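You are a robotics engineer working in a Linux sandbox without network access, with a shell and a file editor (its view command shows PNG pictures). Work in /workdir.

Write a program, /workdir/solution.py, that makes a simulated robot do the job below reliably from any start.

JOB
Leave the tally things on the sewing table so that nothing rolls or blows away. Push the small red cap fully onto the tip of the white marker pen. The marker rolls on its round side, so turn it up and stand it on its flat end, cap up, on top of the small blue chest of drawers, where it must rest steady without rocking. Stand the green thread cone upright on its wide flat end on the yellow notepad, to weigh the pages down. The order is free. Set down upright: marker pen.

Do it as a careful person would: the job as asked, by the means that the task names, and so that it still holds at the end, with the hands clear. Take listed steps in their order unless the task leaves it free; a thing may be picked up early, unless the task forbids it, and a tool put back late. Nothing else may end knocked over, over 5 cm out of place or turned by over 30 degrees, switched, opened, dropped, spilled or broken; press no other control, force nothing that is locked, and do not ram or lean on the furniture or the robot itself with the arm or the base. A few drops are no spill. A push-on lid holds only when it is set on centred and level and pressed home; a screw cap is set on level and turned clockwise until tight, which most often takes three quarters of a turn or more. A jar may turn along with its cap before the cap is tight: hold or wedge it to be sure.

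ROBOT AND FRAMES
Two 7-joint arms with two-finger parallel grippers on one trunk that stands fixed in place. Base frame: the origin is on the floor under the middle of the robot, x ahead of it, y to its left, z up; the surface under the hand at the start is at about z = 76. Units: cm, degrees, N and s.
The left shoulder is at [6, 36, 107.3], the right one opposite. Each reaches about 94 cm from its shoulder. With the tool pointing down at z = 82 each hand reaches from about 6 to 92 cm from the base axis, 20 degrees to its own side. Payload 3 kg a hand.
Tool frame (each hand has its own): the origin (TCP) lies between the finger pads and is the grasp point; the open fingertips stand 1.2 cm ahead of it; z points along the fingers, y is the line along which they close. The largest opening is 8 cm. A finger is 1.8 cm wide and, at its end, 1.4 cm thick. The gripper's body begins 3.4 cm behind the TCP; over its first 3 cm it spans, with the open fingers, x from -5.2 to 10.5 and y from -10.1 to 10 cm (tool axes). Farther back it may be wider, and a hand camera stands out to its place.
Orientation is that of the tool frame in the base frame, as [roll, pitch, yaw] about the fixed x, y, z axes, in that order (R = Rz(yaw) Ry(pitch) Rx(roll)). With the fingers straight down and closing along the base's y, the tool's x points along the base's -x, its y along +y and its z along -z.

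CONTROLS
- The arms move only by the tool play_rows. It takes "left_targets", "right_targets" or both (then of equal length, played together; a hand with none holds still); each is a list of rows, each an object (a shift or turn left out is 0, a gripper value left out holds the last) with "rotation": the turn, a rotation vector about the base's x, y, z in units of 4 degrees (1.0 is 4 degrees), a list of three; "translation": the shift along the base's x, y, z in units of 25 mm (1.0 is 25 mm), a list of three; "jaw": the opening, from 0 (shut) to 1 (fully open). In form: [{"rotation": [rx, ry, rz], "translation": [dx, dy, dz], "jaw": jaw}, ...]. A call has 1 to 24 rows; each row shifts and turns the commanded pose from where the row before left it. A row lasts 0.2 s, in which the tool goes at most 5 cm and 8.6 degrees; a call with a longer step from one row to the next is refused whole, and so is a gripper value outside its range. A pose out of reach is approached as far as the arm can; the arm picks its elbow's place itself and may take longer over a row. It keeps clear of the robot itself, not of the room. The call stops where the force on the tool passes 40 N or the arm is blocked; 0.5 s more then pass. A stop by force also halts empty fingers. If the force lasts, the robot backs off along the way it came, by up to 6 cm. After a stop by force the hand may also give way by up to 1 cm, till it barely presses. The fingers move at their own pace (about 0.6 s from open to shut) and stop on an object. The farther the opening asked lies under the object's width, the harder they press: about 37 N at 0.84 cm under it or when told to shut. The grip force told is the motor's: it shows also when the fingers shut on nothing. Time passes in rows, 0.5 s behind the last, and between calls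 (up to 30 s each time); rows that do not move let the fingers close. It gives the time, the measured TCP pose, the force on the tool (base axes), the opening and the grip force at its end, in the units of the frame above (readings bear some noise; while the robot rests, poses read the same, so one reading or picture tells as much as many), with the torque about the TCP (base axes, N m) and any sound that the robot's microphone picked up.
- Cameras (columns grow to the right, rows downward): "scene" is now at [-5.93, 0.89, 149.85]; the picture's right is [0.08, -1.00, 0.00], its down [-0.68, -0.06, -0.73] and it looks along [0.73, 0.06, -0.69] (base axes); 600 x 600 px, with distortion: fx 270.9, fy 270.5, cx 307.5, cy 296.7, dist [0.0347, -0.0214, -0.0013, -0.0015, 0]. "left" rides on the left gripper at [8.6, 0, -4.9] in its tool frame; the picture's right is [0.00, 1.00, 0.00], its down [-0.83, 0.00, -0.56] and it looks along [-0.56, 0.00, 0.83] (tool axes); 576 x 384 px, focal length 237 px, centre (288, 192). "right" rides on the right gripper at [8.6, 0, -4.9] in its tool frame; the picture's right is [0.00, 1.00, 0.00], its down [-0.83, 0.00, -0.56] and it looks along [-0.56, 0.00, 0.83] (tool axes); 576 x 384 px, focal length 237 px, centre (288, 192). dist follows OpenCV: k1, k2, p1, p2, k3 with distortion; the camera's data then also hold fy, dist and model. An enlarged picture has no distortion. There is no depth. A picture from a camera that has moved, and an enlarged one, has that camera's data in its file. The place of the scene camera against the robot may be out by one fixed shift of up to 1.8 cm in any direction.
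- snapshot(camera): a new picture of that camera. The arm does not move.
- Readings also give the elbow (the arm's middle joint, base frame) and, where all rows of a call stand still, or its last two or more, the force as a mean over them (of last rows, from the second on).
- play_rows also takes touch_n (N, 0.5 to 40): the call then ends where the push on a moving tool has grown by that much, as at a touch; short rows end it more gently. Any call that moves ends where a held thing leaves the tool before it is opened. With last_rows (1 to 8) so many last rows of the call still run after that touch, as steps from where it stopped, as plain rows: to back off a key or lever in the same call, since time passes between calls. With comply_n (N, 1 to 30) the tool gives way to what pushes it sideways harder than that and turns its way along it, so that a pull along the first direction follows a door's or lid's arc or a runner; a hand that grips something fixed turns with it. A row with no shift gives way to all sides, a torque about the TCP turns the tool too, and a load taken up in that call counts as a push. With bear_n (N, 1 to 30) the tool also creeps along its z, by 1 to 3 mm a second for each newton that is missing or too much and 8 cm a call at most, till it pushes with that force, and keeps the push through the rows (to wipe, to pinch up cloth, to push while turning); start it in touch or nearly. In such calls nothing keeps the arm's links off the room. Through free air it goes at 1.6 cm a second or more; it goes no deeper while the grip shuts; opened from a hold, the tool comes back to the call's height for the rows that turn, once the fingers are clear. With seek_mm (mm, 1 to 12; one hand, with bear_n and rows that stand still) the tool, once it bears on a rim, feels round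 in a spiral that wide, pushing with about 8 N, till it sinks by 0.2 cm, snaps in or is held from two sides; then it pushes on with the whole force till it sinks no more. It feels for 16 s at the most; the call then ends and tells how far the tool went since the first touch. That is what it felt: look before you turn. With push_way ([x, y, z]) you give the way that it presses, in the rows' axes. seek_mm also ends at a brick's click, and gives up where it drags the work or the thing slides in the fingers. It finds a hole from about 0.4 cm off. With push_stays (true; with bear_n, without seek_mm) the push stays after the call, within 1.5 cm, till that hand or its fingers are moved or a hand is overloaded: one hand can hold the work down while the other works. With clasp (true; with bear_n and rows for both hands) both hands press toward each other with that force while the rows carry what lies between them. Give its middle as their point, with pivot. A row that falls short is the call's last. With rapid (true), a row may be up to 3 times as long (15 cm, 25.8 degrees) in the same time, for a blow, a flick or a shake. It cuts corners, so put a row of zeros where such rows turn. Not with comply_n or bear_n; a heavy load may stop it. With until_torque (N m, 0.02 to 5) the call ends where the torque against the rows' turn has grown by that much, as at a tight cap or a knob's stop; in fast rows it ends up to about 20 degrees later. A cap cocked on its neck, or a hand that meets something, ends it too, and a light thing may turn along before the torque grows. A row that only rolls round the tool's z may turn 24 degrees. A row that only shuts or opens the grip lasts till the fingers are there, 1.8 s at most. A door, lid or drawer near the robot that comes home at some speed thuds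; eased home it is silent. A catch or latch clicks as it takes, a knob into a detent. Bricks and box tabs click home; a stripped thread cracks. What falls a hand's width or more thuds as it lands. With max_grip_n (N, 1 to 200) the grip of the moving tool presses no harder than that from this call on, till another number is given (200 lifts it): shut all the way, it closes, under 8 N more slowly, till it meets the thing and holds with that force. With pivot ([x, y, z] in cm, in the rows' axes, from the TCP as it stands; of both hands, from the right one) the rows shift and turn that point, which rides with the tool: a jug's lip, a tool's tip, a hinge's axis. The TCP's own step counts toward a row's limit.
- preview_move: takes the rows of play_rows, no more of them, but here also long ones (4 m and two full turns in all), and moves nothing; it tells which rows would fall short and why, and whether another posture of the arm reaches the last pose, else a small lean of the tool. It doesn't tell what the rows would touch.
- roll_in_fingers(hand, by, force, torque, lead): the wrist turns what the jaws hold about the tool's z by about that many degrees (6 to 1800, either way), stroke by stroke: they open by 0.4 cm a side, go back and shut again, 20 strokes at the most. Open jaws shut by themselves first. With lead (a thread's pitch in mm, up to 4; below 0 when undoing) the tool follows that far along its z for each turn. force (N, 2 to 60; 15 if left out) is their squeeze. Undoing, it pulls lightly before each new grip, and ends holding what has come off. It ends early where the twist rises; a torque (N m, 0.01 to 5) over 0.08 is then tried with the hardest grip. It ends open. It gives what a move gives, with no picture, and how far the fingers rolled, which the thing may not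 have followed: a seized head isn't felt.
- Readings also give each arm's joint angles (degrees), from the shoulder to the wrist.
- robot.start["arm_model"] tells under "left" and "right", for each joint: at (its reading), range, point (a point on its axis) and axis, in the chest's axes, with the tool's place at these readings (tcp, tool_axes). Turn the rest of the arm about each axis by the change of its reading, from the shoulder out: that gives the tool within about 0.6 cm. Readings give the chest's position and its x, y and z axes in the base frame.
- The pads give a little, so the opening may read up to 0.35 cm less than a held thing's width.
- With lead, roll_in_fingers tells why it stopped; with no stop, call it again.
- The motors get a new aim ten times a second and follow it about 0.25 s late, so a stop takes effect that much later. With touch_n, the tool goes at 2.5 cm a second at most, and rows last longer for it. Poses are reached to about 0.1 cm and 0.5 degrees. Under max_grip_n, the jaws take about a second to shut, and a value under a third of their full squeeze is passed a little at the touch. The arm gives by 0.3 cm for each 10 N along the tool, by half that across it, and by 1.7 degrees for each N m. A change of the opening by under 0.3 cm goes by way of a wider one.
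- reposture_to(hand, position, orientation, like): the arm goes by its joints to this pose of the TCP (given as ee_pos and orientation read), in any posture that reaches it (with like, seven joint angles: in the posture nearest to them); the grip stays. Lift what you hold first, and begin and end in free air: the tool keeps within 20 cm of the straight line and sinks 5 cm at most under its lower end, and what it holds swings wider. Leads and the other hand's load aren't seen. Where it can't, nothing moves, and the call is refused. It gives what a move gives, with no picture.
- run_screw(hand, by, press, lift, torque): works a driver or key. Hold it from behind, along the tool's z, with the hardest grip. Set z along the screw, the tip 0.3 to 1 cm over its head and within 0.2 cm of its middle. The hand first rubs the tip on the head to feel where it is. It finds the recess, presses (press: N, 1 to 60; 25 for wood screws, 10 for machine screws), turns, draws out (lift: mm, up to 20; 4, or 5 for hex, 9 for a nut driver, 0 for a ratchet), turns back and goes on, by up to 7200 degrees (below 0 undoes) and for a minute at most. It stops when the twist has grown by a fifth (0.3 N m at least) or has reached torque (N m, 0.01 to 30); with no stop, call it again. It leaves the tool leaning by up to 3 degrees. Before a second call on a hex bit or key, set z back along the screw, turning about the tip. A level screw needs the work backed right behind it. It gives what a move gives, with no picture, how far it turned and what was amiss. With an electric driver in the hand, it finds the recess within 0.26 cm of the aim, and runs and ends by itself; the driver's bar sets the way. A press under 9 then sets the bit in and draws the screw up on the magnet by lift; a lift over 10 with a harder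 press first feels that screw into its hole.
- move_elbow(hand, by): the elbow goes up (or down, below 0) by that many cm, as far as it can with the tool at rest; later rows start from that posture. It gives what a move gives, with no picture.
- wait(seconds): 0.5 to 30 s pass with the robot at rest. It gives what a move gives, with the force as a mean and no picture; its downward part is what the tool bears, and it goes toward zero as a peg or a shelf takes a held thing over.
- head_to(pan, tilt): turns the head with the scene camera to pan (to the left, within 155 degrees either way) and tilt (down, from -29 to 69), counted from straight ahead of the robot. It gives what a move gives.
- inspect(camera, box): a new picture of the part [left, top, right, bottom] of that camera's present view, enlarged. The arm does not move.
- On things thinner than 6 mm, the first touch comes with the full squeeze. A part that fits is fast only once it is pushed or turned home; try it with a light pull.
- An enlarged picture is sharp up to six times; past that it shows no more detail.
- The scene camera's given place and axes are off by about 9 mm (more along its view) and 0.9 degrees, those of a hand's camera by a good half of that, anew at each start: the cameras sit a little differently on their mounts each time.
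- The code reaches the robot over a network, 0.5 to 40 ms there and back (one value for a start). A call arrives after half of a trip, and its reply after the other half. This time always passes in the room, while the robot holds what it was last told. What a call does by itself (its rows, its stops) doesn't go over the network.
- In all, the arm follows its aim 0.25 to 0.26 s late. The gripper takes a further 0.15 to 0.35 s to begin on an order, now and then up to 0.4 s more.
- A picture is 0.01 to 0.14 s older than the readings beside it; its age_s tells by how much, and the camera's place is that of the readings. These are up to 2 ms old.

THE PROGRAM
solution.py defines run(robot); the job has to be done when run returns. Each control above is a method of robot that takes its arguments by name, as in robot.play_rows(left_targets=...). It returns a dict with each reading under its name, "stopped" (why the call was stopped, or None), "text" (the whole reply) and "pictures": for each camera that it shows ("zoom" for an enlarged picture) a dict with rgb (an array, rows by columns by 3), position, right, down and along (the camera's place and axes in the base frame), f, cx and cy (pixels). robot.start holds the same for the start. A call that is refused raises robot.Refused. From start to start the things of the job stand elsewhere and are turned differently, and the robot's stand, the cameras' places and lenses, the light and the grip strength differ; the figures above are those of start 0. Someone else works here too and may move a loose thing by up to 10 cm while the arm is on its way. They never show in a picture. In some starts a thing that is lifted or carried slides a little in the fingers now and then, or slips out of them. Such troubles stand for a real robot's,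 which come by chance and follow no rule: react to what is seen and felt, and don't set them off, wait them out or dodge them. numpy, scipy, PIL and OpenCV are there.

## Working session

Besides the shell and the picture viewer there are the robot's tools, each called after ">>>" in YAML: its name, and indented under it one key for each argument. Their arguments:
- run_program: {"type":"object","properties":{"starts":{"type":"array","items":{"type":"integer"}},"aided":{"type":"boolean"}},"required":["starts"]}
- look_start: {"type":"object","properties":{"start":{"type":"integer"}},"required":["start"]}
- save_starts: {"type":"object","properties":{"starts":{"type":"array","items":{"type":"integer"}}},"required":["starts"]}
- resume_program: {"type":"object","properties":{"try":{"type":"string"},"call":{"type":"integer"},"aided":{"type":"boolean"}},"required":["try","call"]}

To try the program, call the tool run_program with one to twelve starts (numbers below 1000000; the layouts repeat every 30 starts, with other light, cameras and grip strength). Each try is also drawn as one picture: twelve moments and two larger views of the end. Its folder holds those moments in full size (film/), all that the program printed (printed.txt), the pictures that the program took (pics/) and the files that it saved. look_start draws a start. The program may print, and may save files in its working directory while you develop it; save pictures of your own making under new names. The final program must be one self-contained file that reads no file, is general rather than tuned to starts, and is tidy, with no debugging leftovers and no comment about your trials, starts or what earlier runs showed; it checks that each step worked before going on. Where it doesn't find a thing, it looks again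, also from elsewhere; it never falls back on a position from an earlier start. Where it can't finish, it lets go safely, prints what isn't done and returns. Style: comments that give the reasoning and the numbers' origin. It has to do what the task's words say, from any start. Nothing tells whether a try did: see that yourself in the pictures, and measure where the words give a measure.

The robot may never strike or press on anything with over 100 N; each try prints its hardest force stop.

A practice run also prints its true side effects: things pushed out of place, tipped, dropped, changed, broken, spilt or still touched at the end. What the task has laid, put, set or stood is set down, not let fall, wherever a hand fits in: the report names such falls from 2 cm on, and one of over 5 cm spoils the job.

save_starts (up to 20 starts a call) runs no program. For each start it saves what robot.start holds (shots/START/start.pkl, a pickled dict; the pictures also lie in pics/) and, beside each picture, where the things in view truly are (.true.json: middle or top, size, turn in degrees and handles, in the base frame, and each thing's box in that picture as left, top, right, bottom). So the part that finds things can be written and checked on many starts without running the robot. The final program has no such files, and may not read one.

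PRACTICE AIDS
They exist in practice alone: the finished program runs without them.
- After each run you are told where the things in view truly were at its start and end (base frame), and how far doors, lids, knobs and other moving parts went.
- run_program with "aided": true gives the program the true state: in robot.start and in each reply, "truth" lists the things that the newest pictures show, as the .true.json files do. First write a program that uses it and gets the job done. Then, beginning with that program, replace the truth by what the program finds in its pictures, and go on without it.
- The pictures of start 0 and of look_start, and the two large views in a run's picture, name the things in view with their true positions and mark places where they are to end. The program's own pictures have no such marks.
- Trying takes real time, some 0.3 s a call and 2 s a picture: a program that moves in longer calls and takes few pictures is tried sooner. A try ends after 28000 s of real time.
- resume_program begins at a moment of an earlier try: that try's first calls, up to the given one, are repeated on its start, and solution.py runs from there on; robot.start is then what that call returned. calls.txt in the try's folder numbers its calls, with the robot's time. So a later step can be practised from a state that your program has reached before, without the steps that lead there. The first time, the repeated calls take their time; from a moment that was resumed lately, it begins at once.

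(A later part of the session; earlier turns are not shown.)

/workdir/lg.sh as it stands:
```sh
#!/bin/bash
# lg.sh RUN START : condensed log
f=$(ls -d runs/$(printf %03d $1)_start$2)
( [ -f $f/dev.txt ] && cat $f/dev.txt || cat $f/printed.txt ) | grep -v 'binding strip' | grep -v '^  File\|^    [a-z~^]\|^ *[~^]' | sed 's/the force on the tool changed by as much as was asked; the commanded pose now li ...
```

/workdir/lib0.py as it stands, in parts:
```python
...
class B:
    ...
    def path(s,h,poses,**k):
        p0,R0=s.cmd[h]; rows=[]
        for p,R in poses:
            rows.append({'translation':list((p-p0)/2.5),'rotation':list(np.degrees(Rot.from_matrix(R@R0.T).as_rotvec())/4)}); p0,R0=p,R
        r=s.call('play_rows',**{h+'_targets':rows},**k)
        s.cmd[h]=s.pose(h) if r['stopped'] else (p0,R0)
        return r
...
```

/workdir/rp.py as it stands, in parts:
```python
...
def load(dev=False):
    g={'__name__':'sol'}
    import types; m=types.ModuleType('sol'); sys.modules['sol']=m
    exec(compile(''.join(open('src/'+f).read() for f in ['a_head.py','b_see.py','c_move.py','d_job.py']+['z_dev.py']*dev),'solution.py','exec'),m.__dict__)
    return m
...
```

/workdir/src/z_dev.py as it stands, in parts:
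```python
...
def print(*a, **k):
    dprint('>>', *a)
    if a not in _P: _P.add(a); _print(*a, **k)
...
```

```bash
cd /workdir && ./lg.sh 47 3 220 | sed -n 120,175p; python3 - <<'EOF'
import pickle,numpy as np
np.set_printoptions(precision=2,suppress=True,linewidth=200)
start,log=pickle.load(open('/workdir/runs/047_start3/log.pkl','rb'))
for i in list(range(146,154))+list(range(163,171)):
    n,k,r=log[i]
    t={x['name']:x for x in r.get('truth') or []}
    print(i+1,n,len(k.get('left_targets',[])),k.get('touch_n'),r.get('left_ee_pos'),r.get('left_orientation'),'F',r.get('left_force'),r.get('left_opening'),[(nm,t[nm]['centre'],t[nm].get('tilt')) for nm in('marker pen','marker cap') if nm in t], (r.get('stopped') or '')[:20], [l for l in r['text'].split('\n') if 'heard' in l])
EOF
```

```text
 #170 SLIP cap by [ 0.22 -0.02 0.22] z [65.6, 34.1, 93.9] tilt 1 open 1.69 F 27.1 t=253.2
#170 travel 0.0s left #0 [ 65.1 34.1 93.95 -165. 0.14 45.09] q [ -41 17 40 128 -113 18 -65] t=253.2
#171 check_hold 0.7s cap along 2.30 off [ 0.44 -0.03 0.44] ang 45.1 0.4 clipy 0.19 open 1.69 [0.01 0.06 0.16] tilt 0.3/1 at [65.6, 34.1, 93.9]
#172 travel 0.0s left #0 [ 63.04 33.55 92.55 -165. 0.35 45.13] q [ -41 16 41 131 -118 19 -58] t=255.1
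#173 look 0.5s left chest [ 0.05 -0.18] | notep [ 0.34 -1.18] | green [ 0.03 -0.06] | marke [1.08 0.31]
#174 check_hold 0.7s cap along 2.37 off [ 0.46 -0.02 0.47] ang 45.5 0.4 clipy 0.18 open 1.69 [0.13 0.08 0.11] tilt 0.7/1 at [63.4, 33.5, 92.4]
#174 focus 0.3s marker pen False n/a
>> Setback: the marker pen is out of sight, and a search needs empty hands.
 #175 check_hold 0.7s cap along 2.38 off [ 0.46 -0.02 0.47] ang 45.6 0.4 clipy 0.18 open 1.69 [0.02 0.08 0.1 ] tilt 0.8/1 at [63.5, 33.5, 92.4]
 #180 travel 0.1s left #0 [ 62.66 25.8 80.88 -150. 0.38 45.62] q [ -24 35 38 127 -115 47 -43] t=262.9
 #181 check_hold 0.2s cap along 2.37 off [ 0.45 -0.03 0.47] ang 45.8 0.4 clipy 0.18 open 1.69 [0.01 0.06 0.1 ] tilt 0.1/0 at [63.1, 26.1, 80.7]
 #183 look 0.8s left chest [ 0.05 -0.18] | notep [ 0.34 -1.18] | green [ 0.03 -0.06]
 #185 STOP stopped in row 14 (left hand): TOUCH []
 #190 look 0.7s left chest [ 0.05 -0.18] | notep [ 0.34 -1.18] | green [ 0.03 -0.06] | cap [0.29 0.25 0.05]
 #191 focus 0.8s cap True [-0.03 0.15 0.05] tilt 0.0/0 at [63.1, 25.9, 78.3]
 #191 set_down 2.8s 
#191 recover 3.5s 
 #192 travel 0.2s left #0 [ 64.35 34.71 103. -26. 0. 15. ] q [-36 22 44 100 -20 79 -11] t=279.3
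 #194 look 1.2s left chest [ 0.05 -0.18] | notep [ 0.34 -1.18] | green [ 0.03 -0.06] | cap [-0.03 0.15 0.05] | marke [ 0.09 -0.01]
#194 peer 1.4s 
 #194 plan 3.8s left cap [(-150, 45), (-165, 45), (-150, 45), (-165, 45), (-150, 30), (-150, 30)] [16. 17. 18. 18. 22. 25.]
 #195 travel 0.2s left #0 [ 58.94 23.64 91. -150. 0. 45. ] q [-32 16 50 137 -97 41 -52] t=289.0
 #196 look 1.1s left chest [ 0.05 -0.18] | notep [ 0.34 -1.18] | green [ 0.03 -0.06] | cap [-0.03 0.15 0.05] | marke [ 0.09 -0.01]
 #197 focus 0.8s cap True [-0. 0.17 0.05] tilt 0.0/0 at [63.1, 25.9, 78.3]
 #197 plan 4.9s left cap [(-150, 45), (-165, 45), (-150, 45), (-165, 45), (-150, 30), (-150, 30)] [14. 15. 16. 16. 20. 24.]
 #198 travel 0.0s left #0 [ 58.97 23.66 83.45 -150. 0. 45. ] q [ -26 29 44 134 -110 48 -43] t=297.3
 #199 focus 1.0s cap True [0.15 0.29 0.05] tilt 0.0/0 at [63.1, 25.9, 78.3]
 #201 focus 0.9s cap True [0.15 0.32 0.05] tilt 0.0/0 at [63.1, 25.9, 78.3]
#203 take 12.7s 
#205 check_hold 0.7s cap along 2.52 off [-0.02 -0.02 -0.02] ang 44.6 -0.0 clipy -0.19 open 1.72 [0.33 0.31 0.14] tilt 0.3/1 at [63.0, 26.0, 80.7]
#207 check_hold 0.7s cap along 2.50 off [-0.02 -0.02 -0.02] ang 44.5 0.1 clipy -0.19 open 1.69 [0.35 0.31 0.18] tilt 0.4/1 at [63.0, 26.0, 85.1]
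#210 travel 0.1s left #0 [ 64.42 33.89 94.05 -165. 0.09 44.46] q [ -42 16 41 130 -113 18 -64] t=313.6
#211 check_hold 0.7s cap along 2.55 off [-0.02 -0.03 -0.02] ang 44.3 -0.0 clipy -0.14 open 1.69 [0.38 0.24 0.14] tilt 0.4/1 at [64.2, 33.8, 93.7]
#212 travel 0.0s left #0 [ 62.85 33.45 92.8 -165. -0. 44.34] q [ -42 15 42 132 -116 18 -60] t=315.4
#213 look 0.5s left chest [ 0.05 -0.18] | notep [ 0.34 -1.18] | green [ 0.03 -0.06] | marke [ 0.59 -0.01]
#214 check_hold 0.7s cap along 2.52 off [-0.02 -0.02 -0.02] ang 44.2 0.2 clipy -0.10 open 1.69 [0.36 0.13 0.17] tilt 0.3/0 at [62.6, 33.4, 92.5]
#214 focus 0.3s marker pen True [0.1 0.02] tilt 0.0/0 at [63.8, 33.9, 82.1]
 #216 STOP stopped in row 12 (left hand): TOUCH []
#219 slip_on 0.0s True pen [63.7, 33.7, 82.1] 1 cap [63.7, 33.6, 88.6]
 #220 STOP stopped in row 12 (left hand): TOUCH []
 #221 STOP None ['heard: snap']
#222 press_home 0.0s 
#224 check_hold 0.8s capped marker along 11.28 off [-0.02 -0.02 -0.02] ang 44.7 0.2 clipy -0.07 open 1.68 [0.11 0.04 0.18] tilt 0.4/1 at [63.8, 33.7, 84.5]
 #232 travel 0.2s left #0 [ 79.48 24.41 101.98 -165. 0.16 44.69] q [-26 32 41 101 -81 32 -98] t=349.0
 #233 check_hold 0.9s capped marker along 11.29 off [-0.02 -0.02 -0.02] ang 45.0 0.1 clipy -0.00 open 1.68 [0.11 0.02 0.19] tilt 0.5/1 at [79.2, 24.4, 96.7]
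 #234 look 0.7s left chest [ 0.05 -0.18] | notep [ 0.34 -1.18] | green [ 0.03 -0.06]
 #236 STOP stopped in row 15 (left hand): TOUCH []
 #240 look 0.9s left chest [ 0.05 -0.18] | notep [ 0.34 -1.18] | green [ 0.03 -0.06] | cappe [0.25 0.12]
 #241 focus 1.1s capped marker True [0.2 0.18] tilt 0.0/0 at [79.2, 24.3, 94.3]
#241 set_down 4.0s 
#243 travel 0.2s left #0 [ 47.03 27.79 110.12 0. 0.] q [-31 -31 37 138 20 69 -5] t=368.6
#244 look 0.8s left chest [ 0.05 -0.18] | notep [ 0.34 -1.18] | green [ 0.03 -0.06] | cappe [0.2 0.18]
>> Done.
147 inspect 0 None None None F None None [('marker pen', [65.3, 34.2, 82.1], 0), ('marker cap', [63.6, 33.1, 92.6], 0)]  []
148 play_rows 6 None [65.98, 33.15, 91.25] [179.7, -45.1, 15.2] F [0.2, 0.3, 0.2] 1.66 [('marker pen', [65.3, 34.2, 82.1], 0), ('marker cap', [66.0, 33.1, 91.1], 0)]  []
149 play_rows 18 3 [66.04, 33.17, 89.77] [179.7, -45.1, 15.2] F [-0.5, 0.8, 1.3] 1.66 [('marker pen', [65.3, 34.2, 82.1], 0), ('marker cap', [66.1, 33.2, 89.6], 0)] stopped in row 12 (l []
150 play_rows 1 None [66.16, 33.06, 90.34] [-179.6, -45.1, 14.7] F [-0.2, -0.8, -0.4] 1.66 [('marker pen', [65.3, 34.2, 82.1], 0), ('marker cap', [66.2, 33.1, 90.2], 0)]  []
151 play_rows 24 3 [65.97, 33.04, 89.47] [-179.7, -45.2, 14.7] F [-0.5, 0.0, 0.4] 1.66 [('marker pen', [65.3, 34.2, 82.1], 0), ('marker cap', [66.0, 33.0, 89.3], 0)]  []
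152 play_rows 5 3 [66.06, 33.03, 89.12] [-179.7, -45.1, 14.7] F [0.3, 0.9, -0.7] 1.66 [('marker pen', [65.3, 34.2, 82.1], 0), ('marker cap', [66.1, 33.0, 89.0], 0)] stopped in row 5 (le []
153 play_rows 9 None [66.08, 33.05, 92.74] [179.6, -45.1, 15.2] F [0.7, -0.2, -0.9] 1.66 [('marker pen', [65.3, 34.2, 82.1], 0), ('marker cap', [66.1, 33.0, 92.6], 0)]  []
154 play_rows 3 None [66.06, 33.02, 93.97] [179.6, -45.1, 15.2] F [-0.2, 0.1, -0.8] 1.66 [('marker pen', [65.3, 34.2, 82.1], 0), ('marker cap', [66.1, 33.0, 93.8], 0)]  []
164 inspect 0 None None None F None None [('marker pen', [65.3, 34.2, 82.1], 0), ('marker cap', [63.5, 33.7, 92.6], 0)]  []
165 play_rows 5 None [65.12, 34.09, 91.28] [179.5, -45.1, 15.3] F [0.0, 0.8, 0.4] 1.66 [('marker pen', [65.3, 34.2, 82.1], 0), ('marker cap', [65.2, 34.1, 91.1], 0)]  []
166 play_rows 18 3 [65.09, 34.13, 89.74] [179.4, -45.1, 15.3] F [-0.1, -0.2, -0.7] 1.66 [('marker pen', [65.3, 34.2, 82.2], 0), ('marker cap', [65.2, 34.1, 89.6], 0)] stopped in row 13 (l []
167 play_rows 1 None [65.06, 34.01, 90.3] [-179.8, -45.2, 15.3] F [-0.1, 0.2, -0.6] 1.66 [('marker pen', [65.3, 34.2, 82.8], 1), ('marker cap', [65.1, 34.0, 90.2], 0)]  []
168 play_rows 24 3 [65.18, 34.12, 89.72] [-179.8, -33.8, 15.0] F [0.5, 0.1, 0.2] 1.66 [('marker pen', [64.3, 33.9, 82.1], 5), ('marker cap', [65.2, 34.1, 89.6], 11)] stopped in row 21 (l []
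169 play_rows 8 None [65.16, 34.14, 92.81] [179.8, -44.9, 15.3] F [0.5, -0.7, -0.4] 1.71 [('marker pen', [64.3, 33.9, 82.1], 4), ('marker cap', [65.3, 34.1, 92.7], 1)]  []
170 play_rows 1 None [65.16, 34.04, 94.01] [179.8, -44.9, 15.2] F [-0.5, 0.2, -1.2] 1.69 [('marker pen', [64.3, 33.9, 82.1], 4), ('marker cap', [65.6, 34.1, 93.9], 1)]  []
171 inspect 0 None None None F None None [('marker pen', [64.3, 33.9, 82.1], 4), ('marker cap', [65.6, 34.1, 93.9], 1)]  []
```

```bash
cd /workdir && cat > t_touch.py <<'EOF'
import pickle,glob,os,numpy as np
np.set_printoptions(precision=2,suppress=True,linewidth=200)
n_all=0
for d in sorted(glob.glob('runs/0*')):
    if not os.path.exists(d+'/log.pkl'): continue
    try: start,log=pickle.load(open(d+'/log.pkl','rb'))
    except Exception as e: continue
    for i,(n,k,r) in enumerate(log):
        rows=k.get('left_targets') or k.get('right_targets') or []
        h='left' if 'left_targets' in k else 'right'
        if n=='play_rows' and k.get('touch_n')==3 and len(rows) in (17,18) and log[i-1][1].get('touch_n') is None:
            n_all+=1
            if not r.get('stopped'): continue
            out=[]
            for j in range(i,min(i+6,len(log))):
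                n2,k2,r2=log[j]
                if n2!='play_rows': break
                t={x['name']:x for x in r2.get('truth') or []}
                p=t.get('marker pen'); c=t.get('marker cap')
                out.append('z%.2f%s%s'%(r2[h+'_ee_pos'][2],'T' if r2.get('stopped') else '', ' P%.1f/%d C%.1f'%(p['centre'][2],p['tilt'],c['centre'][2]) if p and c else ''))
            print(d[5:],i+1,round(abs(r[h+'_orientation'][1])),' | '.join(out))
print(n_all)
EOF
python3 t_touch.py; cat runs/043_start3024/printed.txt; sed -n 1,200p runs/043_start3024/calls.txt | tail -70 | cut -c1-150
```

```text
Setback: the cap is no longer in the fingers.
Setback: the capped marker met no surface where it was to stand.
Setback: the capped marker is no longer in the fingers.
Setback: there is no free way for the left hand.
Setback: the fingers shut to 0.0 cm, which is not the capped marker's width.
Setback: the fingers shut to 0.0 cm, which is not the capped marker's width.
Setback: the capped marker has been moved.
Setback: the capped marker met no surface where it was to stand.
Setback: the capped marker was never where the last look had shown it.
Setback: the capped marker was never where the last look had shown it.
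Setback: the capped marker was never where the last look had shown it.
Setback: the capped marker was never where the last look had shown it.
Setback: the capped marker was never where the last look had shown it.
Setback: the capped marker has been moved.
Setback: the capped marker has been moved.
Setback: the capped marker was never where the last look had shown it.
Setback: the capped marker was never where the last look had shown it.
Setback: the capped marker was never where the last look had shown it.
Not done: the marker does not stand capped on the chest.
131 207.2 s play_rows
132 208.6 s play_rows
133 208.6 s inspect
134 210.3 s play_rows
135 210.4 s inspect
136 212.7 s play_rows
137 213.8 s play_rows
138 214.9 s play_rows
139 216.1 s play_rows
140 217.2 s play_rows
141 218.3 s play_rows
142 219.5 s play_rows
143 219.5 s inspect
144 220.4 s snapshot
145 221.8 s play_rows
146 226.7 s play_rows
147 226.7 s inspect
148 229.2 s play_rows
149 230.5 s play_rows
150 231.6 s play_rows
151 232.8 s play_rows
152 233.9 s play_rows
153 235.0 s play_rows
154 236.1 s play_rows
155 237.2 s play_rows
156 238.3 s play_rows
157 239.5 s play_rows
158 239.5 s inspect
159 240.3 s snapshot
160 242.2 s play_rows
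161 242.2 s inspect
162 243.1 s snapshot
163 245.2 s play_rows
164 245.2 s inspect
165 246.1 s snapshot
166 247.5 s play_rows
167 252.4 s play_rows
168 253.5 s play_rows
169 258.9 s play_rows
170 264.2 s play_rows
171 265.3 s play_rows
172 266.8 s play_rows
173 271.9 s play_rows
174 271.9 s snapshot
175 272.7 s inspect
176 274.1 s inspect
177 286.1 s play_rows
178 290.6 s play_rows
179 290.6 s snapshot
180 291.8 s inspect
181 299.3 s play_rows
182 299.3 s inspect
183 303.9 s play_rows
184 303.9 s inspect
185 307.2 s play_rows
186 308.7 s play_rows
187 309.8 s play_rows
188 309.8 s inspect
189 314.1 s play_rows
190 315.3 s play_rows
191 316.4 s play_rows
192 317.5 s play_rows
193 318.6 s play_rows
194 319.7 s play_rows
195 320.9 s play_rows
196 322.0 s play_rows
197 323.2 s play_rows
198 324.3 s play_rows
199 325.7 s play_rows
200 326.8 s play_rowsTraceback (most recent call last):
  File "/workdir/t_touch.py", line 8, in <module>
    for i,(n,k,r) in enumerate(log):
          ^^^^^^^
ValueError: too many values to unpack (expected 3)
```

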